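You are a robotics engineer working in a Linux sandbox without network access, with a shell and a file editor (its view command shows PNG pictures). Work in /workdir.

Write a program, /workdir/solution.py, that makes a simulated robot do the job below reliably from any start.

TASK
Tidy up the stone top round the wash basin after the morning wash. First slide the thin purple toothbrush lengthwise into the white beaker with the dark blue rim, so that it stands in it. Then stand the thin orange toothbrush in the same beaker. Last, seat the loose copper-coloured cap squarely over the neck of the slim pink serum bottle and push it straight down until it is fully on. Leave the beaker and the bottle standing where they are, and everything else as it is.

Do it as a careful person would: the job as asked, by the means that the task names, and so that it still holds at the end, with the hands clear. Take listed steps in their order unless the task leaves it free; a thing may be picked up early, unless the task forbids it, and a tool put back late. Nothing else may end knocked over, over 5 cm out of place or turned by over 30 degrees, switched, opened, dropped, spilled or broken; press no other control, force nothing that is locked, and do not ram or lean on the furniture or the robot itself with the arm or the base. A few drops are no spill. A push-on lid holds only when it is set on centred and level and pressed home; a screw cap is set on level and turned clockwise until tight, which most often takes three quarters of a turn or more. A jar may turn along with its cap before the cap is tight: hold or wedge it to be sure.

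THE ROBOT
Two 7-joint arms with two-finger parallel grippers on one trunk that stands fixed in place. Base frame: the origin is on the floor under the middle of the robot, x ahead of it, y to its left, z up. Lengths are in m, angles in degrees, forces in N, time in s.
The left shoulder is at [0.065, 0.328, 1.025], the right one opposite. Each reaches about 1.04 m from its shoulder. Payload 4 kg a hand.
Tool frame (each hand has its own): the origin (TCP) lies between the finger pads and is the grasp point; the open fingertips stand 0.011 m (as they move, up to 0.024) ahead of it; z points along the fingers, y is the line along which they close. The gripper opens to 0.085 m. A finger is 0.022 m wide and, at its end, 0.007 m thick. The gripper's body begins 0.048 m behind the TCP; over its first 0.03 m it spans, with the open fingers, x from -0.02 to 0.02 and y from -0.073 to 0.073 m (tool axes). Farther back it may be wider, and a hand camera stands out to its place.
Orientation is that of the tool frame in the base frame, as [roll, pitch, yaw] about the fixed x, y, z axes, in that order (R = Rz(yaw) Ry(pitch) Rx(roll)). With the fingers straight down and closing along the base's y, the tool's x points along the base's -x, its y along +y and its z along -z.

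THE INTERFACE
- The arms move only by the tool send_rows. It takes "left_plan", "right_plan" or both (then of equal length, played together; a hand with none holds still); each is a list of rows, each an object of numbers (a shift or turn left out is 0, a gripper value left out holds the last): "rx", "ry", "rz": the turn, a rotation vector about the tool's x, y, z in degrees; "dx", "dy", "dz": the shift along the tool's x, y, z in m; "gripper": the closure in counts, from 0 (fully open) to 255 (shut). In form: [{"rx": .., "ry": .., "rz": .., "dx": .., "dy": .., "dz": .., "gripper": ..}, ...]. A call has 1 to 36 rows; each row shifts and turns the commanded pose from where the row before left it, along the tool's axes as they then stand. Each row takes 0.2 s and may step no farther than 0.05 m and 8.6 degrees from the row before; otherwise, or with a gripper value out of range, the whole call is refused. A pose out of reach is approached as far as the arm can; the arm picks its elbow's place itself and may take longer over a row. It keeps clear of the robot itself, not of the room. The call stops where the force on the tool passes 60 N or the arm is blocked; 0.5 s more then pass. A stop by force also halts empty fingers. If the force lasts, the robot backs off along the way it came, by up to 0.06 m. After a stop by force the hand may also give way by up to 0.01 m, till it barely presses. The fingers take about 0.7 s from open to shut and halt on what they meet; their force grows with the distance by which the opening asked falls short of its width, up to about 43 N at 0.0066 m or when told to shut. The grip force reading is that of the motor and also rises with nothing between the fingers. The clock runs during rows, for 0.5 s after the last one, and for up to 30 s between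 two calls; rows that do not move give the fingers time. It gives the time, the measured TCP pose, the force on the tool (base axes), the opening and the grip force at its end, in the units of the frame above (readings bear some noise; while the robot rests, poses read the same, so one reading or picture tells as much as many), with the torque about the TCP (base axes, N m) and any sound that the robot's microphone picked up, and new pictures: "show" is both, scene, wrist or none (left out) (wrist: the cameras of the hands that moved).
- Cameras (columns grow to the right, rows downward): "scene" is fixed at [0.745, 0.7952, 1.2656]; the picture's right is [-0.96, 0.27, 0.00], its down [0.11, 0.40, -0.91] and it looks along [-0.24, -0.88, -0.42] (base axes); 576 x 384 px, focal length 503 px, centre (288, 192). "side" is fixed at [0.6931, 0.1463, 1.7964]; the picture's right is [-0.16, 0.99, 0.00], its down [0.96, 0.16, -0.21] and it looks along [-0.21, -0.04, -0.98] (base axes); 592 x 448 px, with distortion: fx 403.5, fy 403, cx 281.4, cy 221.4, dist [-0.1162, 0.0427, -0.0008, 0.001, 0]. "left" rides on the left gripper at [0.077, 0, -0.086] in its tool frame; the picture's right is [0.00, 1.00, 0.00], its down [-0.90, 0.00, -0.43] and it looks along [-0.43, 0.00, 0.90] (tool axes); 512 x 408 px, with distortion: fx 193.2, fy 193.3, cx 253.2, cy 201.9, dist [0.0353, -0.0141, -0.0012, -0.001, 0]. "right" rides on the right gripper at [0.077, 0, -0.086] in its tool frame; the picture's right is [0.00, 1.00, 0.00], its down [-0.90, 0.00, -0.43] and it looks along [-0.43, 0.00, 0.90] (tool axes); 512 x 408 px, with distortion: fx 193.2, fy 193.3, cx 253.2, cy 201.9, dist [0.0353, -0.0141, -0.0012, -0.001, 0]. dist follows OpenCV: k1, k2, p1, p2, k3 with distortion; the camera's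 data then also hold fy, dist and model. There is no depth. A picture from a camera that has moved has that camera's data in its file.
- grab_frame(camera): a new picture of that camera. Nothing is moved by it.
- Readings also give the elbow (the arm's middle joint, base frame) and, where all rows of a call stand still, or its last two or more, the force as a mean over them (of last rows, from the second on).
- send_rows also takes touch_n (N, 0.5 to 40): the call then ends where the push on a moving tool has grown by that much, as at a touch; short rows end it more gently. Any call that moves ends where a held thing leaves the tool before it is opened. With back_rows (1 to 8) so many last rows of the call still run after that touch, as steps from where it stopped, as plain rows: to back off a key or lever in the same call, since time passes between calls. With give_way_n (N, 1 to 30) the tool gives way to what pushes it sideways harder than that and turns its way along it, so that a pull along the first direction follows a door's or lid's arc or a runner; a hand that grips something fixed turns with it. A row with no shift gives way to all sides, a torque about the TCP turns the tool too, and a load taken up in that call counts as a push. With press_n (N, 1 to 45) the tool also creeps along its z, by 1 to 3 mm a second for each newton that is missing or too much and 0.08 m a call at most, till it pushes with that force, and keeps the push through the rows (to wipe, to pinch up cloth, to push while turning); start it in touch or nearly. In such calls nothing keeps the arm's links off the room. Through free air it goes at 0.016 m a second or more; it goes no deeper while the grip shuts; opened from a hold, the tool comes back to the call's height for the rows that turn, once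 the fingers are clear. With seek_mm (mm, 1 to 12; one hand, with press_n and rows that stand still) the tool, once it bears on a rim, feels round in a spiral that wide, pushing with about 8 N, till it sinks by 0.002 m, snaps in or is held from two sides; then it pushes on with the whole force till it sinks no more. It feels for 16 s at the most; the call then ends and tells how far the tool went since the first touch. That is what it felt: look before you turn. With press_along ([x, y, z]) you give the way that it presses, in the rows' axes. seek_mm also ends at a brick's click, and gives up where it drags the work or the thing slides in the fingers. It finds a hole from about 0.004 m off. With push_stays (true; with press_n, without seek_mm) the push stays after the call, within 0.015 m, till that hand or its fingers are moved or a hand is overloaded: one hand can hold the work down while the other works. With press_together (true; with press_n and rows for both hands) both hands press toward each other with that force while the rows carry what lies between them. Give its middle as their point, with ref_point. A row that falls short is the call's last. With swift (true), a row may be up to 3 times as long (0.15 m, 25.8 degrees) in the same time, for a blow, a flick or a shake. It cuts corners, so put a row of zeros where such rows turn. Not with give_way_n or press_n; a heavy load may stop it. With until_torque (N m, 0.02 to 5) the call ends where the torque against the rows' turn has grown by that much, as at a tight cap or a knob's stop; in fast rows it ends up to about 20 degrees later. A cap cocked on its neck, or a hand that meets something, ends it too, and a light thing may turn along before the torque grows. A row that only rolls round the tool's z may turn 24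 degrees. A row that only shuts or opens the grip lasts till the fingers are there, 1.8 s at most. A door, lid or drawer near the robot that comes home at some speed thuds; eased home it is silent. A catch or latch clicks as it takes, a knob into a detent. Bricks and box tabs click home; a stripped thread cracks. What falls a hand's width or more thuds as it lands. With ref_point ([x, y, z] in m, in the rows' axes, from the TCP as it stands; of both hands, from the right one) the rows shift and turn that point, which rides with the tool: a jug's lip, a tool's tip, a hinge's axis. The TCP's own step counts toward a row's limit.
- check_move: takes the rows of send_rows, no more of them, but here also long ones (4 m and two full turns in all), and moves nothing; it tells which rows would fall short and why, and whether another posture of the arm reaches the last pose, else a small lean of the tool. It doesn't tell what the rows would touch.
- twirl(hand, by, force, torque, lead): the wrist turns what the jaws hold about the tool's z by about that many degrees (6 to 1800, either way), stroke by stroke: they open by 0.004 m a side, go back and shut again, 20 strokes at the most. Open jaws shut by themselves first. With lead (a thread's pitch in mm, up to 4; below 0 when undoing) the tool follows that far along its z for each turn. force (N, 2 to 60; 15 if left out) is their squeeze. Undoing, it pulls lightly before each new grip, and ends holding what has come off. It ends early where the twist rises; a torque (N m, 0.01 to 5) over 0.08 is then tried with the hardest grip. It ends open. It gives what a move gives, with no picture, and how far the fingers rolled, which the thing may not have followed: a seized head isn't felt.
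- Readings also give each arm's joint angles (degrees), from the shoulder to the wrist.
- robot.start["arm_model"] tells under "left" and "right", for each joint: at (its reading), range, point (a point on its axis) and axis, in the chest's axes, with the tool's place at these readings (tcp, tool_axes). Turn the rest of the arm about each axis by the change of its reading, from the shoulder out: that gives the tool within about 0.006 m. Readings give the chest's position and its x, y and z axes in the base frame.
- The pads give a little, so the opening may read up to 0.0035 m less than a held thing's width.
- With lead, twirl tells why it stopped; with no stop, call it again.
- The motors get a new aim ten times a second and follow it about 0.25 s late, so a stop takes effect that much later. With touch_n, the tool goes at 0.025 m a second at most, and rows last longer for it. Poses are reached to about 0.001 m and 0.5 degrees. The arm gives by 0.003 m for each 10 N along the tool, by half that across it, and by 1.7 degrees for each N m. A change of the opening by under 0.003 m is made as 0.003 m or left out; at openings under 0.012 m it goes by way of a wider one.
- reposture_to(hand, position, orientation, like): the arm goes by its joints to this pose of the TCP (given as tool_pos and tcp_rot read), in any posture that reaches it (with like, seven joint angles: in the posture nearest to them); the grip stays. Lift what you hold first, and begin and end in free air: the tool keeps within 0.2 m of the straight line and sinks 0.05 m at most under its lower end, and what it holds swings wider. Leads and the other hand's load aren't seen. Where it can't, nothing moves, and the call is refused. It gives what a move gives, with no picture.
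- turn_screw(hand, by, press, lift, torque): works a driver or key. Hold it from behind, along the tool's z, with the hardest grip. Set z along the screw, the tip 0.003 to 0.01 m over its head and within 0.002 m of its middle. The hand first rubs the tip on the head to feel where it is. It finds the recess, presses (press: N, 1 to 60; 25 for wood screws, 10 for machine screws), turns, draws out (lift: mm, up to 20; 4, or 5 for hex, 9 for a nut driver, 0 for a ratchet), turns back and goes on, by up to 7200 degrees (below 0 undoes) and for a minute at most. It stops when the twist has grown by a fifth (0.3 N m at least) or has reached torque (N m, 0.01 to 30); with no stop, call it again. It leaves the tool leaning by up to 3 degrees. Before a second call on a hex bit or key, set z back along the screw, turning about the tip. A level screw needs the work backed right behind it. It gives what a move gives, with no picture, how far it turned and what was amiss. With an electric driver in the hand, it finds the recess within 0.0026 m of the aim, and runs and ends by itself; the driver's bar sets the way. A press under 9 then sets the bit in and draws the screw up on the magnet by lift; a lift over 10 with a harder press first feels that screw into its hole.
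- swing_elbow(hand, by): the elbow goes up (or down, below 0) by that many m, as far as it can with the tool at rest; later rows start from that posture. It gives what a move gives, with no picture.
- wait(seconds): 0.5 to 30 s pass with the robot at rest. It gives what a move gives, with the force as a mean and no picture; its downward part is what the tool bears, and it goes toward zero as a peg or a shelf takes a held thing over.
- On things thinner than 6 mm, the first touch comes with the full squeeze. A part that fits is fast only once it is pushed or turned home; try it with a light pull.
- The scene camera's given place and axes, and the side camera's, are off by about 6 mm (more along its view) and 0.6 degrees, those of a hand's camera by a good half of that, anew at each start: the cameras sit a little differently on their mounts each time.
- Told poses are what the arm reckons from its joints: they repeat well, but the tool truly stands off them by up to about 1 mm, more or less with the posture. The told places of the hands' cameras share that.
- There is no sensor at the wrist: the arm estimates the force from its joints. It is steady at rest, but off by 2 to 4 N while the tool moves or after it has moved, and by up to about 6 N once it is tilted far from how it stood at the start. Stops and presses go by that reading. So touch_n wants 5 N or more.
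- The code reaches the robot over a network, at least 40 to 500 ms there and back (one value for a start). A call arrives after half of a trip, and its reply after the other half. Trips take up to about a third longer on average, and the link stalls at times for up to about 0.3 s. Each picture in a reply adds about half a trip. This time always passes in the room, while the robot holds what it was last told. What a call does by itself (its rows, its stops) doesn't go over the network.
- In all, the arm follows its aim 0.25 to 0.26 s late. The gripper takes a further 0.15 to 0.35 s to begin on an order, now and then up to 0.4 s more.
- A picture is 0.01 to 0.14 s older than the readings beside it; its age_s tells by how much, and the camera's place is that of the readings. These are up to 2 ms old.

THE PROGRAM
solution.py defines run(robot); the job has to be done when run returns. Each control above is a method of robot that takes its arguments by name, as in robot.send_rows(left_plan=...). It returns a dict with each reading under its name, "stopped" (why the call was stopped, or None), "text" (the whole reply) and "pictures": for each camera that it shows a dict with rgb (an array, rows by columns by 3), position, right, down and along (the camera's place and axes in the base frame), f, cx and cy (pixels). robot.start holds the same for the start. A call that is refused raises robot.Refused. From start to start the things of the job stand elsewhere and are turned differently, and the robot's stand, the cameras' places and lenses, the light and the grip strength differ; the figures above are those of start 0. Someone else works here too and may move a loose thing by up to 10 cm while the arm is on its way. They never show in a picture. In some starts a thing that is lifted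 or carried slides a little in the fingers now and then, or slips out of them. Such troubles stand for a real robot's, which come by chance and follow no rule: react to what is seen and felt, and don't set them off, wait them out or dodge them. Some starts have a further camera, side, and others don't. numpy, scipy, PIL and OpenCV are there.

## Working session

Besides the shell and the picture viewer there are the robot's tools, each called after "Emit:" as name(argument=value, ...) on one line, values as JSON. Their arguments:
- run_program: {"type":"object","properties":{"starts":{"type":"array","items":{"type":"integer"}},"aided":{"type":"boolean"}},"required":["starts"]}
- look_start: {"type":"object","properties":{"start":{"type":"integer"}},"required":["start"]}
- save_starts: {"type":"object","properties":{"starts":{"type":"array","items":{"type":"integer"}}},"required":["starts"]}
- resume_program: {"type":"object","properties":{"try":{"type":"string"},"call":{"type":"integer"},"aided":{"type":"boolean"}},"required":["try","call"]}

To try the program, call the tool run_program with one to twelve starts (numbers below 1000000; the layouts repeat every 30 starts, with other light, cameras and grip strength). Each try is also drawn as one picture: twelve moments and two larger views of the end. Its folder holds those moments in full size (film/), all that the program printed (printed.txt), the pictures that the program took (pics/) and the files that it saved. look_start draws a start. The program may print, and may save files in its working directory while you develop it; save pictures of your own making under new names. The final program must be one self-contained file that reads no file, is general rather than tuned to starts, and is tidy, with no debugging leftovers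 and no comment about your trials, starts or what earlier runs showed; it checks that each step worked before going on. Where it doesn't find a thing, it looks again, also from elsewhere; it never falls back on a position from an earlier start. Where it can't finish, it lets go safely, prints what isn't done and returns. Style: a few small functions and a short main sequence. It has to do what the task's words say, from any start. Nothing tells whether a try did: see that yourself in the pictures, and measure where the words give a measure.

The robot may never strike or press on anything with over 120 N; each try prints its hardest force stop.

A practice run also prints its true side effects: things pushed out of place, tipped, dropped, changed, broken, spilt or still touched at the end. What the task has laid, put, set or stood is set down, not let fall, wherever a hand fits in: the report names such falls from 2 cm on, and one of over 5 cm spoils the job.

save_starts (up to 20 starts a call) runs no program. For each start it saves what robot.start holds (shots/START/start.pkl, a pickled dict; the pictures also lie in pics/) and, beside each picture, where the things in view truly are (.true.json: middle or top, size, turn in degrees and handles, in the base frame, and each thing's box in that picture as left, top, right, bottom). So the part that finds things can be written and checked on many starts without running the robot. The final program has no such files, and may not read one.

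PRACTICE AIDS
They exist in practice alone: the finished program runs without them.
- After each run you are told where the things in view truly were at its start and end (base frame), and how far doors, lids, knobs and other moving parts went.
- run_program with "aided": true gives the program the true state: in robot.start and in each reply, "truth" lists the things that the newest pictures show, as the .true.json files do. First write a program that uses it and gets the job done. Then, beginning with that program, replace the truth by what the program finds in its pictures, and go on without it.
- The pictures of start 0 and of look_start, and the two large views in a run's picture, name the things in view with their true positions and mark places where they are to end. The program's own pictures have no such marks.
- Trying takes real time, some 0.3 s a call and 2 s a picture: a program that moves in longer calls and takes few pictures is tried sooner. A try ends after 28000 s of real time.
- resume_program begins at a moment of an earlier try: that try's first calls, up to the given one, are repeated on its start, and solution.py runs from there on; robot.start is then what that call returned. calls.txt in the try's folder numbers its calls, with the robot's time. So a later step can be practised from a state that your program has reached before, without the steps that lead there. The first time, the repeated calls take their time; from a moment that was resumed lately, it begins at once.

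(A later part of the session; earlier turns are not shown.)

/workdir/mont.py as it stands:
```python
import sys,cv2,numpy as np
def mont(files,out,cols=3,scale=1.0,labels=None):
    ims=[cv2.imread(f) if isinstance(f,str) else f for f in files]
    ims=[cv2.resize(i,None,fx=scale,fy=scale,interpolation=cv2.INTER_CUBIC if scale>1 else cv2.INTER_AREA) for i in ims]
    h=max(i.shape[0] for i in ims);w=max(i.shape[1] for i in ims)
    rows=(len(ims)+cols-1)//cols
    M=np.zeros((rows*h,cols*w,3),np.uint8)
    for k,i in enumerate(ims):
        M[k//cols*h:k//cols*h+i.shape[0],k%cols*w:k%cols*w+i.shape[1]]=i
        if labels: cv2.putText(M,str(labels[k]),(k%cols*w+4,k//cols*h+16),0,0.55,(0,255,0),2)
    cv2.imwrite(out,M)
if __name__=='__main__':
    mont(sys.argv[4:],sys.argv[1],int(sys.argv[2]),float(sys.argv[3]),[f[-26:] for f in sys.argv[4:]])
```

View /workdir/runs/005_start4/film.png

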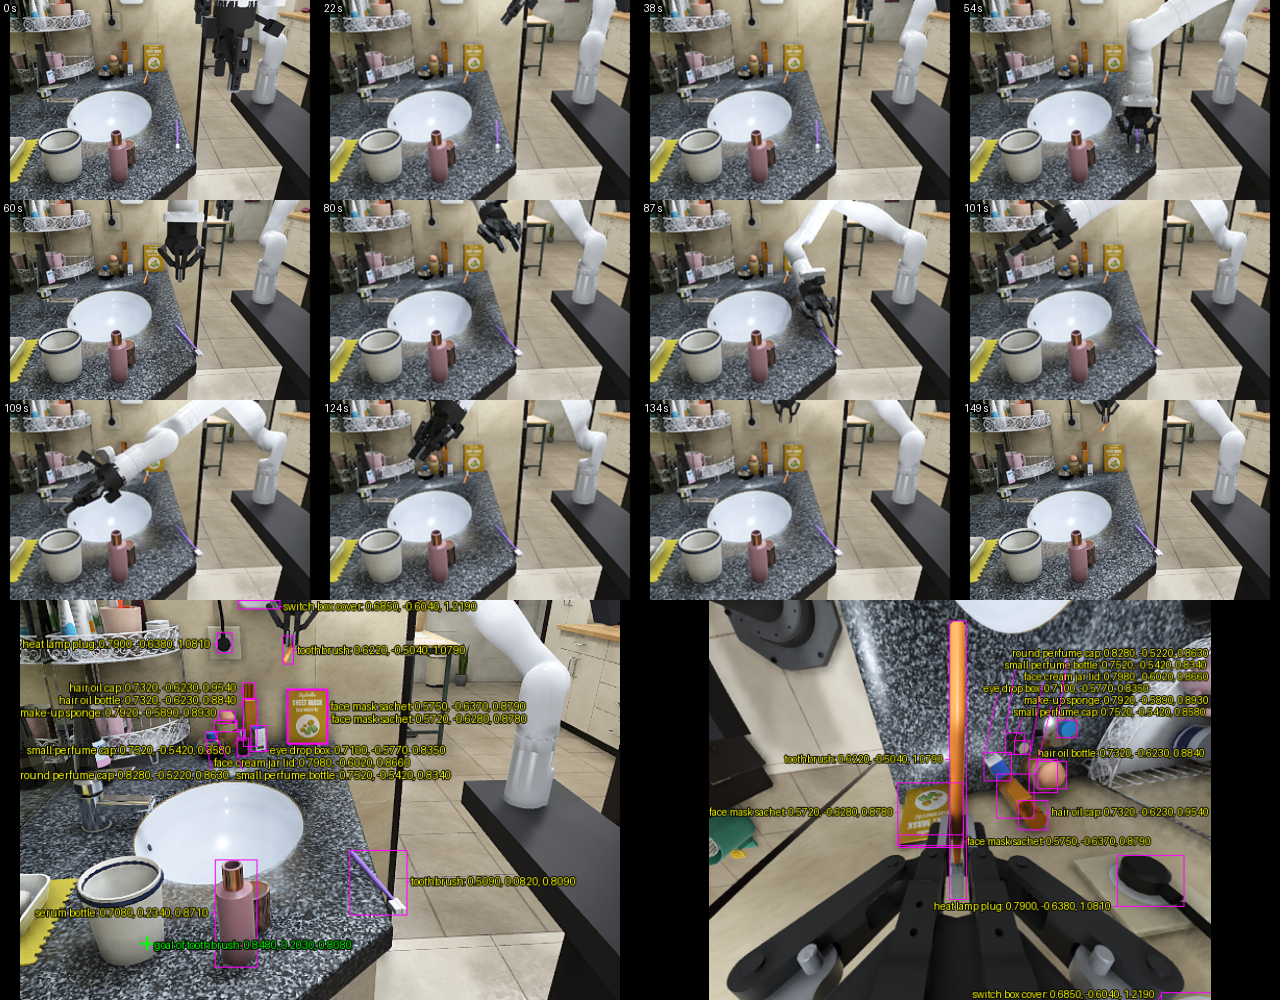

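```bash
cd /workdir && ls && wc -l src/*.py aided_main.py dev.py
```

```text
aided_main.py
cstat.py
dev.py
exp1.py
exp2.py
lib.py
mont.py
pics
runs
shots
solution.py
src
start0
summ.py
t1.py
t2.py
tmp
  172 src/a_base.py
  123 src/b_see.py
  119 src/c_plan.py
   81 src/d_arm.py
  128 aided_main.py
   44 dev.py
  667 total
```

```bash
cd /workdir && cat src/a_base.py src/b_see.py
```

```text
"""Stand two toothbrushes in the beaker, then push the cap onto the serum bottle.

A pose is a 4x4 matrix in the base frame; most helpers also take stacks of them.
A brush's frame starts at its tail, with x towards its head.
"""
from itertools import product

import cv2
import numpy as np
from scipy.ndimage import map_coordinates
from scipy.spatial.transform import Rotation

# Sizes of the things, in m.
COUNTER = 0.804
BRUSH_LENGTH, HANDLE_LENGTH, HANDLE_RADIUS = 0.18, 0.153, 0.0055
BEAKER_RADIUS, BEAKER_HEIGHT, BEAKER_FLOOR = 0.047, 0.105, 0.004
BOTTLE_RADIUS, BOTTLE_HEIGHT, SHOULDER_HEIGHT = 0.022, 0.135, 0.105
NECK_RADIUS, MOUTH_RADIUS = 0.0125, 0.008
CAP_RADIUS, CAP_HEIGHT = 0.022, 0.055

# The robot.
SIDES = {"left": 1, "right": -1}
UPPER_ARM, FOREARM, HAND = 0.4208, 0.3144, 0.3095
FINGERTIP = 0.024
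TRAVEL_HEIGHT = COUNTER + 0.30
UP = np.array([0.0, 0.0, 1.0])


class Setback(Exception):
    """A step did not work out and may be tried again."""


# ---------------------------------------------------------------- geometry

def norm(v):
    return np.linalg.norm(v, axis=-1)


def unit(v):
    return v / norm(v)[..., None]


def heading(degrees):
    a = np.radians(degrees)
    return np.stack([np.cos(a), np.sin(a), 0 * a], -1)


def bearing(v):
    return np.degrees(np.arctan2(v[..., 1], v[..., 0]))


def at_height(point, z):
    return np.asarray(point)[..., :3] * [1, 1, 0] + UP * z


def pose(position=(0, 0, 0), axes="z", angles=0):
    """Pose from a position and Euler angles in degrees; both may be stacks."""
    return join(position, Rotation.from_euler(axes, angles, degrees=True).as_matrix())


def join(position, rotation):
    position = np.asarray(position, float)
    T = np.zeros(np.broadcast_shapes(position.shape[:-1], rotation.shape[:-2]) + (4, 4))
    T[..., :3, :3], T[..., :3, 3], T[..., 3, 3] = rotation, position, 1
    return T


def origin(T):
    return T[..., :3, 3]


def shifted(T, by):
    return join(origin(T) + by, T[..., :3, :3])


def apply(T, points):
    return np.asarray(points) @ np.swapaxes(T[..., :3, :3], -1, -2) + origin(T)[..., None, :]


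def gap(A, B):
    """Distance and angle between two poses."""
    turn = Rotation.from_matrix(A[:3, :3].T @ B[:3, :3])
    return norm(origin(A) - origin(B)), np.degrees(turn.magnitude())


def pointing(position, yaw, tilt):
    """Tool pose with the camera towards yaw and the fingers tilted that way from straight down."""
    yaw, tilt = np.broadcast_arrays(yaw, tilt)
    return pose(position, "ZYX", np.stack([yaw, -tilt, 0 * yaw + 180], -1))


def brush_pose(tail, axis):
    axis = unit(axis)
    return pose(tail, "ZY", np.stack([bearing(axis), -np.degrees(np.arcsin(axis[..., 2]))], -1))


def along_brush(brush, distances):
    return apply(brush, np.outer(distances, [1, 0, 0]))


def excess(value, limit):
    return np.maximum(value - limit, 0)


# ---------------------------------------------------------------- reach and clearance

def shoulder(side):
    return np.array([0.06, 0.33 * SIDES[side], 1.025])


def posture(side, T):
    """Joint angles with the elbow up, and the distance from shoulder to wrist."""
    wrist = origin(T) - HAND * T[..., :3, 2] - shoulder(side)
    span = norm(wrist)
    bend = np.arccos(np.clip((span**2 - UPPER_ARM**2 - FOREARM**2) / (2 * UPPER_ARM * FOREARM), -1, 1))
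    lean = np.arccos(wrist[..., 2] / span) - np.arctan2(FOREARM * np.sin(bend), UPPER_ARM + FOREARM * np.cos(bend))
    swing = np.radians(bearing(wrist))
    forearm = Rotation.from_euler("ZY", np.stack([swing, lean + bend], -1).reshape(-1, 2)).as_matrix()
    M = np.swapaxes(forearm.reshape(span.shape + (3, 3)), -1, -2) @ T[..., :3, :3]
    roll = np.arctan2(M[..., 1, 2], M[..., 0, 2])
    flex = np.arccos(np.clip(M[..., 2, 2], -1, 1))
    spin = np.arctan2(-M[..., 2, 1], M[..., 2, 0])
    flip = np.abs(roll) > np.radians(100)
    roll, spin = (a - flip * np.sign(a) * np.pi for a in (roll, spin))
    s = -SIDES[side]
    joints = [s * swing, lean, 0 * lean, bend, s * roll, np.where(flip, -flex, flex), s * spin]
    return np.degrees(np.stack(joints, -1)), span


def strain(side, T):
    """Cost of a pose for the arm: near 0 when easy, 10 or more when out of reach."""
    q, span = posture(side, T)
    flex, spin = np.abs(q[..., 5]), np.abs(q[..., 6])
    soft = (excess(span, 0.68) / 0.05 + excess(20, flex) / 40 + excess(flex, 100) / 20 + excess(spin, 130) / 30
            + np.abs(q[..., 4]) / 200 + excess(-q[..., 1], 5) / 15)
    return soft + 10 * ((span > 0.722) | (span < 0.27) | (flex > 112) | (spin > 163))


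def hand_spheres(opening):
    """Spheres (x, y, z, radius) in the tool frame that cover the hand and its camera."""
    w = opening / 2
    half = [(x, w + 0.004, z, 0.006) for x in (-0.006, 0.006) for z in (0.012, -0.002)]
    half += [(0, w + 0.012, -0.02, 0.014), (0, 0.036 + 0.4 * w, -0.05, 0.016), (0, 0.04 + 0.3 * w, -0.072, 0.017),
             (0.006, 0.012 + 0.4 * w, -0.05, 0.015), (-0.006, 0.012 + 0.4 * w, -0.05, 0.015), (0.048, 0.024, -0.175, 0.028)]
    middle = [(0, 0, -0.095, 0.04), (-0.042, 0, -0.103, 0.025), (0.055, 0, -0.11, 0.015), (0.084, 0, -0.1, 0.024)]
    middle += [(0, 0, -z, 0.048) for z in (0.14, 0.19, 0.25, 0.31)]
    return np.array(half + [(x, -y, z, r) for x, y, z, r in half] + middle)


def clearance(T, spheres, posts):
    """Least distance of the spheres from upright posts (x, y, radius, top)."""
    centres = apply(T, spheres[:, :3])
    least = np.full(T.shape[:-2], 1.0)
    for x, y, radius, top in posts:
        aside = norm(centres[..., :2] - (x, y)) - radius
        above = centres[..., 2] - top
        apart = np.hypot(excess(aside, 0), excess(above, 0)) + np.minimum(np.maximum(aside, above), 0)
        least = np.minimum(least, (apart - spheres[:, 3]).min(-1))
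    return least


def crowding(distance):
    """Cost of passing something at this distance: 10 or more for a touch."""
    return (excess(0.025, distance) / 0.012) ** 2 + 10 * (distance < 0.002)


def reachable(side, T):
    """The pose itself, or else with the fingers tilted outwards until the arm gets there."""
    across = np.cross(origin(T) - shoulder(side), UP)
    tilts = Rotation.from_rotvec(np.outer(np.arange(0, 61, 5), unit(across)), degrees=True).as_matrix()
    options = join(origin(T), tilts @ T[:3, :3])
    return options[np.argmin(strain(side, options) + np.arange(len(options)) * 0.15)]


# ---------------------------------------------------------------- pictures

def ramp(value, low, high):
    return np.clip((value - low) / (high - low), 0, 1)


def lookup(image, pixels):
    """Interpolated values of an image at (column, row) pairs; 0 outside."""
    return map_coordinates(image, [pixels[..., 1], pixels[..., 0]], order=1)


class View:
    """One picture with its camera, and layers that tell what each pixel looks like."""

    def __init__(self, picture):
        self.eye = np.asarray(picture["position"], float)
        self.axes = np.array([picture[name] for name in ("right", "down", "along")], float)
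        self.focal = np.array([picture["f"], picture.get("fy", picture["f"])])
        self.centre = np.array([picture["cx"], picture["cy"]])
        self.dist = np.asarray(picture.get("dist", np.zeros(5)), float)
        self.rgb = cv2.GaussianBlur(np.float32(picture["rgb"]) / 255, (0, 0), 0.7)
        self.grey = self.rgb.mean(2)
        hue, sat, value = cv2.split(cv2.cvtColor(self.rgb, cv2.COLOR_RGB2HSV))

        def tint(middle, spread, least_sat, least_value):
            off = np.abs((hue - middle + 180) % 360 - 180)
            return (ramp(off, 1.3 * spread, 0.8 * spread) * ramp(sat, 0.7 * least_sat, 1.3 * least_sat)
                    * ramp(value, 0.7 * least_value, 1.3 * least_value))

        grain = np.sqrt(np.abs(cv2.cornerMinEigenVal(np.log(self.grey + 0.06), 3)))
        self.grain = cv2.medianBlur(np.uint8(np.clip(grain * 2000, 0, 255)), 9) / 2000
        mean = cv2.blur(self.rgb, (7, 7))
        neutral = (mean.min(2) > 0.7 * mean.max(2)) & (mean[..., 0] < 1.25 * mean[..., 2]) & (mean.mean(2) > 0.1)
        self.layers = {
            "purple": tint(263, 20, 0.24, 0.25), "orange": tint(27, 13, 0.42, 0.42),
            "pink": tint(345, 20, 0.16, 0.2), "copper": tint(20, 12, 0.28, 0.18),
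            "white": ramp(sat, 0.22, 0.14) * ramp(value, 0.4, 0.55),
            "stone": np.float32(neutral & (self.grain > 0.021)),
        }

    def project(self, points):
        local = (points - self.eye) @ self.axes.T
        x, y = np.moveaxis(local[..., :2] / np.maximum(local[..., 2:], 1e-3), -1, 0)
        k1, k2, p1, p2, k3 = self.dist
        r = x * x + y * y
        gain = 1 + r * (k1 + r * (k2 + r * k3))
        bent = np.stack([x * gain + 2 * p1 * x * y + p2 * (r + 2 * x * x),
                         y * gain + 2 * p2 * x * y + p1 * (r + 2 * y * y)], -1)
        return np.where((r < 3)[..., None], bent * self.focal + self.centre, -99)

    def rays(self, pixels):
        flat = cv2.undistortPoints((pixels - self.centre)[:, None] / self.focal, np.eye(3), self.dist)[:, 0]
        return unit(np.c_[flat, np.ones(len(flat))] @ self.axes)

    def sample(self, layer, points):
        return lookup(self.layers[layer], self.project(points))


class Room:
    """What is known so far: where the stone top is and where the things are."""

    CELL = 0.008
    CORNER = np.array([-0.3, -1.2, COUNTER])

    def __init__(self):
        self.cells = self.CORNER + self.CELL * np.moveaxis(np.mgrid[:190, :300, :1], 0, -1)[:, :, 0]
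        self.votes = np.zeros(self.cells.shape[:2])
        self.stone = self.open = None
        self.beaker = self.bottle = self.cap = None
        self.lying, self.standing = {}, {}

    def map_stone(self, views):
        """Add views to the map. All that lies between the robot and stone is open to the arms."""
        for view in views:
            steep = unit(view.eye - self.cells)[..., 2] > 0.4
            self.votes += view.sample("stone", self.cells) * steep
        stone = cv2.morphologyEx(np.uint8(self.votes > 1.2), cv2.MORPH_OPEN, np.ones((4, 4)))
        count, labels, stats, _ = cv2.connectedComponentsWithStats(stone)
        if count < 2:
            raise Setback("the stone top is not in view")
        self.stone = np.uint8(labels == 1 + stats[1:, cv2.CC_STAT_AREA].argmax())
        free = np.uint8(norm(self.cells[..., :2]) < 0.45)
        outline = cv2.findContours(self.stone, cv2.RETR_EXTERNAL, cv2.CHAIN_APPROX_NONE)[0][0][:, 0]
        for side, point in product(SIDES, outline.tolist()):
            cv2.line(free, np.int32(self.index(shoulder(side))).tolist(), point, 1, 2)
        self.open = self.inset(free) - self.inset(1 - free)

    def index(self, points):
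        return (points - self.CORNER)[..., 1::-1] / self.CELL

    def inset(self, mask):
        return cv2.distanceTransform(mask, cv2.DIST_L2, 3) * self.CELL

    def open_distance(self, points):
        return lookup(self.open, self.index(points))

    def middle(self):
        near = self.cells[(self.stone > 0) & (norm(self.cells[..., :2]) < 1.05)]
        return near.mean(0)

    def posts(self, side, without=()):
        """The things a hand has to keep off, as upright posts (x, y, radius, top)."""
        things = {"beaker": (self.beaker, BEAKER_RADIUS, BEAKER_HEIGHT), "cap": (self.cap, CAP_RADIUS, CAP_HEIGHT),
                  "bottle": (self.bottle, BOTTLE_RADIUS, BOTTLE_HEIGHT)}
        posts = [(*place[:2], radius, COUNTER + height) for name, (place, radius, height) in things.items()
                 if place is not None and name not in without]
        for brush in self.standing.values():
            posts += [(x, y, 0.014, z + 0.008) for x, y, z in along_brush(brush, (0.12, 0.15, 0.18))]
        return posts + [(0.3, -0.33 * SIDES[side], 0.12, 2.0)]

    def free_spots(self, colour):
        """Poses in which this brush would lie wholly on bare stone, well inside its edges."""
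        inset = self.inset(cv2.morphologyEx(self.stone, cv2.MORPH_CLOSE, np.ones((5, 5))))
        middles = self.cells[::4, ::4][(inset[::4, ::4] > 0.04) & (norm(self.cells[::4, ::4, :2]) < 0.9)]
        axes = heading(np.arange(0, 360, 20))
        spots = brush_pose(middles[:, None] - axes * BRUSH_LENGTH / 2 + HANDLE_RADIUS * UP, axes).reshape(-1, 4, 4)
        shafts = along_brush(spots, np.linspace(0, BRUSH_LENGTH, 7))
        things = [place for place in (self.beaker, self.bottle, self.cap) if place is not None]
        things += [point for name, brush in self.lying.items() if name != colour for point in along_brush(brush, (0, 0.09, 0.18))]
        apart = norm((shafts[:, :, None] - np.array(things))[..., :2]).min((1, 2))
        return spots[(lookup(inset, self.index(shafts)).min(1) > 0.028) & (apart > 0.08)]
```

```bash
cd /workdir && cat src/c_plan.py src/d_arm.py
```

```text
# ---------------------------------------------------------------- planning

def brush_grips():
    """Ways to hold a lying brush, as tool poses in its frame, and the cost of each."""
    along, lean, roll, flip = np.array(list(product(
        (0.05, 0.075, 0.1, 0.122, 0.136), (-30, -15, 0, 15, 30), (-20, -10, 0, 10, 20), (0, 180)))).T
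    grips = pose(axes="XYZ", angles=np.stack([roll + 180, lean, flip], -1))
    corners = apply(grips, list(product((-0.011, 0.011), (-0.012, 0.012), [FINGERTIP])))
    shift = np.outer(along, [1, 0, 0]) - at_height(grips[:, :3, 2] * (FINGERTIP - HANDLE_RADIUS), 0)
    shift[:, 2] = 0.0005 - HANDLE_RADIUS - corners[..., 2].min(-1)
    cost = (lean / 25) ** 2 + (roll / 11) ** 2 + np.abs(along - 0.11) * 10
    return shifted(grips, shift), cost, along > 0.12


GRIPS, GRIP_COST, GRIP_NEAR_HEAD = brush_grips()
BRUSH_OPENING, CAP_OPENING = 0.036, 0.066


def table_cost(side, T, opening, room, without=()):
    """Cost of coming straight down to the poses T on the counter."""
    spheres = hand_spheres(opening)
    bulky = spheres[spheres[:, 2] < -0.04]
    centres = apply(T, bulky[:, :3])
    floor = (centres[..., 2] - bulky[:, 3]).min(-1) - origin(T)[..., 2] + FINGERTIP
    unseen = excess(bulky[:, 3] + 0.02, room.open_distance(centres)).max(-1)
    return (np.maximum(strain(side, T), strain(side, shifted(T, 0.08 * UP))) + crowding(floor)
            + crowding(clearance(T, spheres, room.posts(side, without))) + (unseen / 0.025) ** 2)


def standing_poses(room):
    """Ways for a brush to stand in the beaker, leaning a little, and the cost of each."""
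    way, aside = np.array(list(product(range(0, 360, 20), (-0.01, 0.01)))).T
    tails = at_height(room.beaker, COUNTER + BEAKER_FLOOR) - 0.015 * heading(way) + aside[:, None] * heading(way + 90)
    stands = brush_pose(tails, UP + 0.3 * heading(way))
    heads = room.beaker + 0.07 * heading(way)
    cost = sum(excess(0.13, norm(heads - place)) * 30 for place in (room.bottle, room.cap))
    shafts = along_brush(stands, np.linspace(0, BRUSH_LENGTH, 25))
    for other in room.standing.values():
        apart = norm(shafts[:, :, None] - along_brush(other, np.linspace(0, BRUSH_LENGTH, 25))).min((1, 2))
        cost += (excess(0.018, apart) / 0.006) ** 2
    return stands, cost


def plan_insertion(side, grips, room):
    """For each grip the best pose of the brush in the beaker, and its cost."""
    stands, cost = standing_poses(room)
    spins = pose(axes="x", angles=np.arange(0, 360, 15))
    stands, cost = (stands[:, None] @ spins).reshape(-1, 4, 4), np.repeat(cost, len(spins))
    T = stands @ grips[:, None]
    outward = unit(at_height(room.beaker - shoulder(side), 0))
    cost = (cost + np.maximum(strain(side, T), strain(side, shifted(T, 0.17 * UP)))
            + 3 * excess(0.8, T[..., :3, 2] @ outward) + 10 * excess(T[..., 2, 2], -0.1))
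    fair = cost < np.minimum(cost.min(1, keepdims=True) + 5, 10)
    cost[~fair] += 10
    cost[fair] += crowding(0.008 + clearance(T[fair], hand_spheres(BRUSH_OPENING), room.posts(side)))
    return stands[cost.argmin(1)], cost.min(1)


def plan_brush(colour, room):
    """Choose hand and grip, and a place to lay the brush first if no hand can take it straight in."""
    brush = room.lying[colour]
    plain = GRIP_NEAR_HEAD & (GRIP_COST < 2.6)
    insert = {side: np.full(len(GRIPS), 20.0) for side in SIDES}
    for side in SIDES:
        insert[side][plain] = plan_insertion(side, GRIPS[plain], room)[1]
    pick = {side: GRIP_COST + table_cost(side, brush @ GRIPS, BRUSH_OPENING, room) for side in SIDES}
    options = [((pick[side] + insert[side]).min(), side, GRIPS[(pick[side] + insert[side]).argmin()], None) for side in SIDES]
    if min(option[0] for option in options) > 3:
        options += relay_options(colour, pick, insert, room)
    cost, *plan = min(options, key=lambda option: option[0])
    if cost > 14:
        raise Setback("no hand gets at it")
    return plan, cost


def relay_options(colour, pick, insert, room):
    """Each hand's best way to lay the brush on free stone, from where it can go straight in."""
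    spots = room.free_spots(colour)
    if not len(spots):
        return []
    plain = GRIP_NEAR_HEAD & (GRIP_COST < 0.7)
    onward = np.min([(GRIP_COST[plain] + insert[side][plain] + table_cost(
        side, spots[:, None] @ GRIPS[plain], BRUSH_OPENING, room)).min(1) for side in SIDES], 0)
    onward += 2 * norm(origin(spots) - origin(room.lying[colour]))
    best = np.argsort(onward)[:60]
    options = []
    for side in SIDES:
        grips = np.argsort(pick[side])[:12]
        cost = pick[side][grips] + onward[best, None] + table_cost(side, spots[best, None] @ GRIPS[grips], BRUSH_OPENING, room)
        spot, grip = np.unravel_index(cost.argmin(), cost.shape)
        options.append((cost.min() + 2, side, GRIPS[grips[grip]], spots[best[spot]]))
    return options


CAP_GRIP_HEIGHT = 0.043


def seat_options(side, tilt, room):
    """Tool poses, all round the bottle, that hold the cap on it at this tilt, and their costs."""
    T = pointing(at_height(room.bottle, COUNTER + SHOULDER_HEIGHT + CAP_GRIP_HEIGHT), np.arange(0, 360, 10), tilt)
    reach = np.maximum(strain(side, T), strain(side, shifted(T, 0.06 * UP)))
    posts = room.posts(side, without=("bottle", "cap"))
    return T, reach + crowding(clearance(T, hand_spheres(CAP_OPENING), posts))


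def plan_cap(room):
    """Choose the hand, its pose on the cap and its tilt, which has to serve at the bottle too."""
    options = []
    for side, tilt in product(SIDES, range(-20, 66, 5)):
        T = pointing(at_height(room.cap, COUNTER + CAP_GRIP_HEIGHT), np.arange(0, 360, 10), tilt)
        cost = table_cost(side, T, CAP_OPENING, room, without=("cap",))
        total = cost.min() + seat_options(side, tilt, room)[1].min() + ((tilt - 10) / 40) ** 2
        options.append((total, side, T[cost.argmin()], tilt))
    cost, *plan = min(options, key=lambda option: option[0])
    if cost > 14:
        raise Setback("no hand gets at it")
    return plan, cost


# ---------------------------------------------------------------- the arms

class Arm:
    """One arm with its gripper and camera."""

    def __init__(self, robot, side):
        self.robot, self.side, self.reply = robot, side, robot.start

    def read(self, name):
        return self.reply[f"{self.side}_{name}"]

    @property
    def pose(self):
        return pose(self.read("tool_pos"), "xyz", self.read("tcp_rot"))

    def send(self, rows, **options):
        self.reply = self.robot.send_rows(**{f"{self.side}_plan": rows}, **options)
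        return self.reply["stopped"]

    def rows_to(self, goal, step):
        start = self.pose
        distance, angle = gap(start, goal)
        count = int(np.clip(np.ceil(max(distance / step, angle / 6)), 1, 33))
        turn = Rotation.from_matrix(start[:3, :3].T @ goal[:3, :3]).as_rotvec(degrees=True) / count
        shift = start[:3, :3].T @ (origin(goal) - origin(start)) / count
        shifts = Rotation.from_rotvec(np.outer(-np.arange(count), turn), degrees=True).apply(shift)
        return [dict(zip(("dx", "dy", "dz", "rx", "ry", "rz"), map(float, (*s, *turn)))) for s in shifts]

    def move(self, goal, step=0.025):
        """Go in a straight line."""
        stopped = self.send(self.rows_to(goal, step) + [{}, {}])
        if stopped or gap(self.pose, goal)[0] > 0.015:
            raise Setback(stopped or "the arm fell short")

    def feel(self, goal, step=0.003, force=6):
        """Go slowly in a straight line and tell whether something was touched on the way."""
        return bool(self.send(self.rows_to(goal, step), touch_n=force))

    def rise(self, height):
        """Go straight up; the fingers tilt only above the things, and only if the reach needs it."""
        for z in (min(height, origin(self.pose)[2] + 0.09), height):
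            if origin(self.pose)[2] < z - 0.02:
                self.move(reachable(self.side, join(at_height(origin(self.pose), z), self.pose[:3, :3])))

    def travel(self, goal):
        """Go to a pose: straight if it is near, else by the joints and high above the things."""
        distance, angle = gap(self.pose, goal)
        joints = posture(self.side, goal)[0]
        if distance > 0.12 or angle > 25 or abs(joints[6] - self.read("joint angles")[6]) > 90:
            self.rise(TRAVEL_HEIGHT)
            above = reachable(self.side, shifted(goal, UP * excess(TRAVEL_HEIGHT, origin(goal)[2])))
            self.reply = self.robot.reposture_to(
                hand=self.side, position=origin(above).tolist(), like=posture(self.side, above)[0].tolist(),
                orientation=Rotation.from_matrix(above[:3, :3]).as_euler("xyz", degrees=True).tolist())
            if self.reply["stopped"]:
                raise Setback(self.reply["stopped"])
        self.move(goal)

    def park(self):
        goal = pointing([0.3, 0.33 * SIDES[self.side], 1.13], 0.0, 0.0)
        if gap(self.pose, goal)[0] > 0.03:
            self.travel(goal)

    def grip(self, opening):
        self.send([{"gripper": int(np.clip(255 - opening * 2950, 0, 255))}])
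        return self.read("opening")

    def look(self, camera=None):
        camera = camera or self.side
        return View(self.robot.grab_frame(camera=camera)["pictures"][camera])


def viewpoint(side, target, distance):
    """An easy pose from which the hand's camera sees the target ahead of the fingers."""
    yaw, tilt = np.array(list(product(range(-40, 41, 20), range(0, 66, 5)))).T
    T = pointing((0, 0, 0), bearing(target - shoulder(side)) + yaw, tilt)
    T = shifted(T, target - apply(T, [[0.077 - 0.25 * distance, 0, distance - 0.086]])[:, 0])
    cost = strain(side, T) + ((tilt - 20) / 30) ** 2 + (yaw / 60) ** 2 + 100 * excess(COUNTER + 0.21, origin(T)[:, 2])
    return T[cost.argmin()], cost.min()
```

```bash
cd /workdir && cat aided_main.py dev.py mont.py t2.py
```

```text
import pickle,time
LOG=[];TR={}
class Spy:
    """development wrapper: logs calls, pictures and truth"""
    def __init__(s,robot): s.r=robot;s.start=robot.start;s.Refused=robot.Refused;s.last=robot.start;s.note(robot.start,'start',{})
    def note(s,r,name,k):
        if 'left_tool_pos' in r: s.last=r
        for t in r.get('truth') or []:
            n={'white beaker':'beaker','serum bottle':'bottle','serum cap':'cap'}.get(t['name'])
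            if t['name']=='toothbrush':
                if name=='start': n='purple' if 'purple' not in TR else 'orange'
                else:
                    both=[x for x in r['truth'] if x['name']=='toothbrush']
                    n=('purple','orange')[both.index(t)] if len(both)==2 else min(('purple','orange'),key=lambda c:np.linalg.norm(np.array(TR[c]['centre'])-t['centre'])-(0.5 if c==HELD[0] and t['centre'][2]>0.93 else 0))
            if n: TR[n]=dict(t,t=s.last['t'])
        for cam,p in (r.get('pictures') or {}).items():
            q=dict(p);q['rgb']=cv2.imencode('.png',p['rgb'])[1]
            LOG.append(dict(cam=cam,pic=q,tag=TAG[0],truth=dict(TR),t=s.last['t'],read={a:b for a,b in s.last.items() if a.endswith(('_pos','_rot','opening'))}))
        if name not in('start','grab_frame'):
            h=k.get('hand') or ('left' if 'left_plan' in k else 'right')
            print(f"  {r['t']:.1f} {name[:4]} {h[0]} {r[h+'_tool_pos']} F{r[h+'_contact_force']} op{r[h+'_opening']} q{[int(x) for x in r[h+'_joint angles']]}",(r['stopped'] or '')[:110],r.get('heard') or '')
    def __getattr__(s,name):
        def f(**k):
            r=getattr(s.r,name)(**k);s.note(r,name,k);return r
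        return f
TAG=['start'];HELD=[None]
def shot(arm,tag,*more):
    TAG[0]=tag
    for c in (None,)+more: v=arm.look(c)
    return v
def tbrush(c):
    t=TR[c];u=heading(t['yaw'])*np.cos(np.radians(t['tilt']))+UP*np.sin(np.radians(t['tilt']))
    tail=np.array(t['centre'])-0.09*u
    if t['tilt']<3: tail[2]=t['foot_top_z'][0]+HANDLE_RADIUS
    return brush_pose(tail,u)
def sync(room):
    for n in('beaker','bottle','cap'):
        if n in TR: setattr(room,n,at_height(np.array(TR[n].get('centre',TR[n].get('top'))),COUNTER))
    for c in('purple','orange'):
        if c in room.standing: room.standing[c]=tbrush(c)
        else: room.lying[c]=tbrush(c)
def inhand(arm,c,tag):
    t=TR[c];p=np.linalg.inv(arm.pose)@np.r_[t['centre'],1]
    ax=arm.pose[:3,:3].T@tbrush(c)[:3,0] if c!='cap' else t['tilt']
    print('INHAND',tag,c,t['t'],np.round(p[:3]*1000,1),np.round(np.degrees(np.arctan2(ax[2],abs(ax[0]))),1) if c!='cap' else ax)
def use(arms,side):
    for a in arms.values():
        if a.side!=side: a.park()
    return arms[side]
def do_brush(arms,room,c):
    for attempt in range(6):
        sync(room);(side,G,spot),cost=plan_brush(c,room);print('PLAN',c,side,round(cost,1),spot is not None)
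        arm=use(arms,side);arm.grip(BRUSH_OPENING);B=room.lying[c];T=B@G
        arm.travel(reachable(side,shifted(T,0.17*UP)));shot(arm,c+'_hover')
        if gap(B,tbrush(c))[0]>0.004: print('MOVED hover',origin(tbrush(c))-origin(B));continue
        arm.move(shifted(T,0.07*UP));shot(arm,c+'_low')
        if gap(B,tbrush(c))[0]>0.004: print('MOVED low',origin(tbrush(c))-origin(B));continue
        arm.feel(T,0.005,8);shot(arm,c+'_at')
        if gap(B,tbrush(c))[0]>0.004: print('MOVED at',origin(tbrush(c))-origin(B));arm.rise(1.0);continue
        arm.grip(0);shot(arm,c+'_shut');HELD[0]=c;inhand(arm,c,'shut')
        try:
            arm.rise(TRAVEL_HEIGHT);shot(arm,c+'_up');inhand(arm,c,'up')
            if spot is not None:
                arm.travel(reachable(side,shifted(spot@G,0.17*UP)));arm.move(shifted(spot@G,0.03*UP));shot(arm,c+'_lay');inhand(arm,c,'lay')
                arm.feel(shifted(spot@G,0.001*UP));arm.grip(BRUSH_OPENING);arm.rise(1.0);shot(arm,c+'_laid');continue
            sync(room);S=plan_insertion(side,G[None],room)[0][0];T=S@G
            mouth=shifted(T,at_height(room.beaker-origin(S),0.13))
            back=unit(at_height(T[:3,2],0))
            arm.travel(shifted(mouth,0.04*UP-0.0*back));shot(arm,c+'_over','scene');inhand(arm,c,'over')
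            arm.move(mouth);arm.feel(shifted(T,0.03*UP),0.005);shot(arm,c+'_in');inhand(arm,c,'in')
            touched=arm.feel(shifted(T,-0.004*UP),0.002,5);shot(arm,c+'_down');inhand(arm,c,'down');print('touched',touched,TR[c])
            arm.grip(BRUSH_OPENING);HELD[0]=None
            arm.move(shifted(arm.pose,-0.05*T[:3,2]+0.02*UP));shot(arm,c+'_left')
            room.standing[c]=S;del room.lying[c]
            arm.travel(viewpoint(side,room.beaker+0.1*UP,0.27)[0]);shot(arm,c+'_check','scene');print('STAND',TR[c],np.round(origin(tbrush(c))-room.beaker,3),'plan',np.round(origin(S)-room.beaker,3),round(bearing(S[:3,0])))
            return
        except Setback as e:
            print('SETBACK',e);shot(arm,c+'_lost','scene','side');print(TR[c]);HELD[0]=None
            if arm.read('opening')>0.003: return
            arm.rise(1.1)
def do_cap(arms,room):
    for attempt in range(4):
        sync(room);(side,T,tilt),cost=plan_cap(room);print('PLAN cap',side,round(cost,1),tilt)
        arm=use(arms,side);C=room.cap.copy()
        arm.travel(viewpoint(side,room.bottle+0.135*UP,0.2)[0]);shot(arm,'bottle_look')
        arm.grip(CAP_OPENING)
        arm.travel(reachable(side,shifted(T,0.17*UP)));shot(arm,'cap_hover');sync(room)
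        if norm(C-room.cap)>0.004: print('MOVED hover',room.cap-C);continue
        arm.move(shifted(T,0.07*UP));shot(arm,'cap_low');sync(room)
        if norm(C-room.cap)>0.004: print('MOVED low',room.cap-C);continue
        arm.feel(T,0.005,8);shot(arm,'cap_at');sync(room)
        if norm(C-room.cap)>0.004: print('MOVED at',room.cap-C);arm.rise(1.0);continue
        arm.grip(0);shot(arm,'cap_shut');inhand(arm,'cap','shut')
        try:
            arm.rise(1.05);shot(arm,'cap_up');inhand(arm,'cap','up');sync(room)
            TT,cost=seat_options(side,tilt,room);S=TT[cost.argmin()]
            H=shifted(S,0.06*UP);fw=np.cross(UP,S[:3,1]);fw=unit(fw)*np.sign(fw@(S[:3,0]+S[:3,2]));B=room.bottle.copy()
            arm.travel(shifted(H,-0.035*fw+0.035*S[:3,1]));shot(arm,'neck_a');inhand(arm,'cap','a')
            arm.move(shifted(H,-0.035*fw-0.035*S[:3,1]));shot(arm,'neck_b')
            arm.move(shifted(H,-0.05*fw-0.015*UP));shot(arm,'neck_c');sync(room)
            if norm(B-room.bottle)>0.004: print('MOVED bottle',room.bottle-B)
            off=at_height(room.bottle-np.array(TR['cap']['centre']),0)
            H=shifted(arm.pose,off-0.007*UP);arm.move(H);shot(arm,'neck_over');inhand(arm,'cap','over');print(TR['cap'],TR['bottle'])
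            arm.feel(shifted(H,-0.045*UP),0.002);shot(arm,'seat');print(TR['cap'])
            if TR['cap']['foot_top_z'][0]>0.92: arm.send([{}]*2,press_n=10,seek_mm=5,press_along=(-arm.pose[2,:3]).tolist());print(arm.reply['text'][-300:]);shot(arm,'seek');print(TR['cap'])
            for f in (15,25,35,45,45):
                arm.send([{}]*7,press_n=f,press_along=(-arm.pose[2,:3]).tolist())
                if arm.reply.get('heard'): break
            print('SNAP',f,arm.reply.get('heard'),arm.read('grasp_force'));shot(arm,'pressed');inhand(arm,'cap','pressed')
            arm.send([{}]*7,press_n=6,press_along=(-arm.pose[2,:3]).tolist())
            arm.grip(CAP_OPENING);arm.send(arm.rows_to(shifted(arm.pose,0.07*UP),0.01));arm.travel(viewpoint(side,room.bottle+0.16*UP,0.2)[0]);shot(arm,'capped','scene');print(TR['cap'],TR['bottle'])
            return
        except Setback as e:
            print('SETBACK',e);shot(arm,'cap_lost','scene','side');print(TR['cap'])
            if arm.read('opening')>0.03 or TR['cap']['tilt']>5: return
def run(robot):
    robot=Spy(robot)
    try:
        arms={s:Arm(robot,s) for s in SIDES};room=Room()
        room.map_stone([View(p) for p in robot.start['pictures'].values()])
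        mid=room.middle();d=unit(at_height(mid,0));lat=np.cross(UP,d)
        side=min(SIDES,key=lambda s:norm(mid-shoulder(s)));arm=use(arms,side)
        for k in (-1,1):
            p=at_height(mid-0.24*d+0.15*k*lat,COUNTER+0.33)
            arm.travel(reachable(side,pointing(p,bearing(d),35.)));room.map_stone([shot(arm,'survey')])
        do_brush(arms,room,'purple');do_brush(arms,room,'orange');do_cap(arms,room)
    finally: pickle.dump(LOG,open('log.pkl','wb'))
import pickle,json,glob,numpy as np,cv2
from mont import mont
def load(s): return pickle.load(open(f'/workdir/shots/{s}/start.pkl','rb'))
def project(pic,P):
    d=np.asarray(P,float)-pic['position']
    z=d@pic['along'];z=np.where(z>0.01,z,np.nan)
    x=d@pic['right']/z;y=d@pic['down']/z
    k1,k2,p1,p2,k3=pic.get('dist',np.zeros(5))
    r=x*x+y*y; r=np.where(r<3.2,r,np.nan)
    g=1+k1*r+k2*r*r+k3*r**3
    u=x*g+2*p1*x*y+p2*(r+2*x*x);v=y*g+p1*(r+2*y*y)+2*p2*x*y
    return np.nan_to_num(np.stack([pic['f']*u+pic['cx'],pic.get('fy',pic['f'])*v+pic['cy']],-1),nan=-1e4)
def ortho(pic,z=0.804,res=0.003,xr=(-0.2,1.4),yr=(-1.1,1.1)):
    X,Y=np.meshgrid(np.arange(xr[1],xr[0],-res),np.arange(yr[1],yr[0],-res),indexing='ij')
    uv=project(pic,np.stack([X,Y,np.full_like(X,z)],-1)).astype(np.float32)
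    im=cv2.remap(pic['rgb'][...,::-1].copy(),uv[...,0],uv[...,1],cv2.INTER_LINEAR)
    for x in np.arange(-0.2,1.41,0.2):
        r=int((xr[1]-x)/res);cv2.line(im,(0,r),(9999,r),(0,160,0),1);cv2.putText(im,f'{x:.1f}',(0,r),0,0.4,(0,255,255))
    for y in np.arange(-1,1.1,0.2):
        c=int((yr[1]-y)/res);cv2.line(im,(c,0),(c,9999),(0,160,0),1);cv2.putText(im,f'{y:.1f}',(c,30),0,0.4,(0,255,255))
    return im
def truth(s):
    """true things of a start: purple/orange (tail, dir), beaker, bottle, cap"""
    T={}
    br={}
    for k in (s%30,s%30+30,s%30+60,s%30+90,s):
        for f in glob.glob(f'/workdir/shots/{k}/pics/*.true.json'):
            for t in json.load(open(f))['things']:
                if t['name']=='toothbrush': br[tuple(np.round(t['centre'],1))+(round(t['yaw']/5),)]=t
                if t['name']=='white beaker': T['beaker']=np.array(t['top'])
                if t['name']=='serum bottle': T['bottle']=np.array(t['centre'])
                if t['name']=='serum cap': T['cap']=np.array(t['centre'])
    pic=load(s%30)['pictures']['side']
    for t in br.values():
        a=np.radians(t['yaw']);u=np.array([np.cos(a),np.sin(a),0]);tail=np.array(t['centre'])-0.09*u;tail[2]=0.8095
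        uv=project(pic,tail+np.outer(np.linspace(0.01,0.14,20),u))
        best={}
        hsv=cv2.cvtColor(pic['rgb'],cv2.COLOR_RGB2HSV_FULL).astype(int)
        pm=((hsv[...,0]>175)&(hsv[...,0]<210)&(hsv[...,1]>80)).astype(np.uint8);om=((hsv[...,0]>8)&(hsv[...,0]<28)&(hsv[...,1]>120)).astype(np.uint8)
        sc=[cv2.remap(cv2.dilate(m,np.ones((15,15))),uv[None,:,0].astype('f'),uv[None,:,1].astype('f'),0).sum() for m in (pm,om)]
        T['purple' if sc[0]>sc[1] else 'orange']=(tail,u)
    extra={13:(0.69,0.19),16:(0.69,0.283),22:(0.69,0.16),26:(0.69,0.25)}
    if 'cap' not in T: T['cap_missing']=True
    return T
import sys,cv2,numpy as np
def mont(files,out,cols=3,scale=1.0,labels=None):
    ims=[cv2.imread(f) if isinstance(f,str) else f for f in files]
    ims=[cv2.resize(i,None,fx=scale,fy=scale,interpolation=cv2.INTER_CUBIC if scale>1 else cv2.INTER_AREA) for i in ims]
    h=max(i.shape[0] for i in ims);w=max(i.shape[1] for i in ims)
    rows=(len(ims)+cols-1)//cols
    M=np.zeros((rows*h,cols*w,3),np.uint8)
    for k,i in enumerate(ims):
        M[k//cols*h:k//cols*h+i.shape[0],k%cols*w:k%cols*w+i.shape[1]]=i
        if labels: cv2.putText(M,str(labels[k]),(k%cols*w+4,k//cols*h+16),0,0.55,(0,255,0),2)
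    cv2.imwrite(out,M)
if __name__=='__main__':
    mont(sys.argv[4:],sys.argv[1],int(sys.argv[2]),float(sys.argv[3]),[f[-26:] for f in sys.argv[4:]])
import time,dev,sys
exec(''.join(open(f'src/{n}.py').read() for n in ('a_base','b_see','c_plan')))
np.set_printoptions(precision=2,suppress=True,linewidth=200)
ims=[]
def desc(G):
    e=Rotation.from_matrix(G[:3,:3]).as_euler('XYZ',degrees=True);return f"s={apply(G,[[0,0,.0185]])[0,0]:.3f} roll={(e[0]%360)-180:.0f} lean={e[1]:.0f} flip={abs(e[2]):.0f}"
for s in range(30):
    T=dev.truth(s);st=dev.load(s)
    room=Room();room.map_stone([View(p) for k,p in st['pictures'].items()])
    room.beaker=at_height(T['beaker'],COUNTER);room.bottle=at_height(T['bottle'],COUNTER)
    room.cap=at_height(T.get('cap',{13:(0.69,0.19,0),16:(0.69,0.283,0),22:(0.69,0.16,0),26:(0.69,0.25,0)}.get(s)),COUNTER)
    im=np.dstack([room.stone*200,(room.open>0)*100,np.clip(room.votes*60,0,255)]).astype('u1')[::-1,::-1]
    ims.append(im)
    for c in('purple','orange'): room.lying[c]=brush_pose(*T[c])
    out=f'{s} mid{room.middle()[:2]}'
    t0=time.time()
    for c in('purple','orange'):
        try:
            (side,G,spot),cost=plan_brush(c,room);out+=f' | {c[0]} {side[0]} {cost:.1f} {desc(G)}'
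            if spot is not None:
                room.lying[c]=spot;out+=f' RELAY{origin(spot)[:2]}{bearing(spot[:3,0]):.0f}'
                (side,G,spot),cost=plan_brush(c,room);out+=f' {side[0]} {cost:.1f} {desc(G)}'
            st_,cc=plan_insertion(side,G[None],room);room.standing[c]=st_[0];del room.lying[c]
        except Setback as e: out+=f' | {c} FAIL'
    try:
        (side,G,tilt),cost=plan_cap(room);out+=f' | cap {side[0]} {cost:.1f} tilt {tilt}'
    except Setback: out+=' cap FAIL'
    print(out,f'{time.time()-t0:.1f}s')
dev.mont(ims,'tmp/a.png',6,1,list(range(30)))
```

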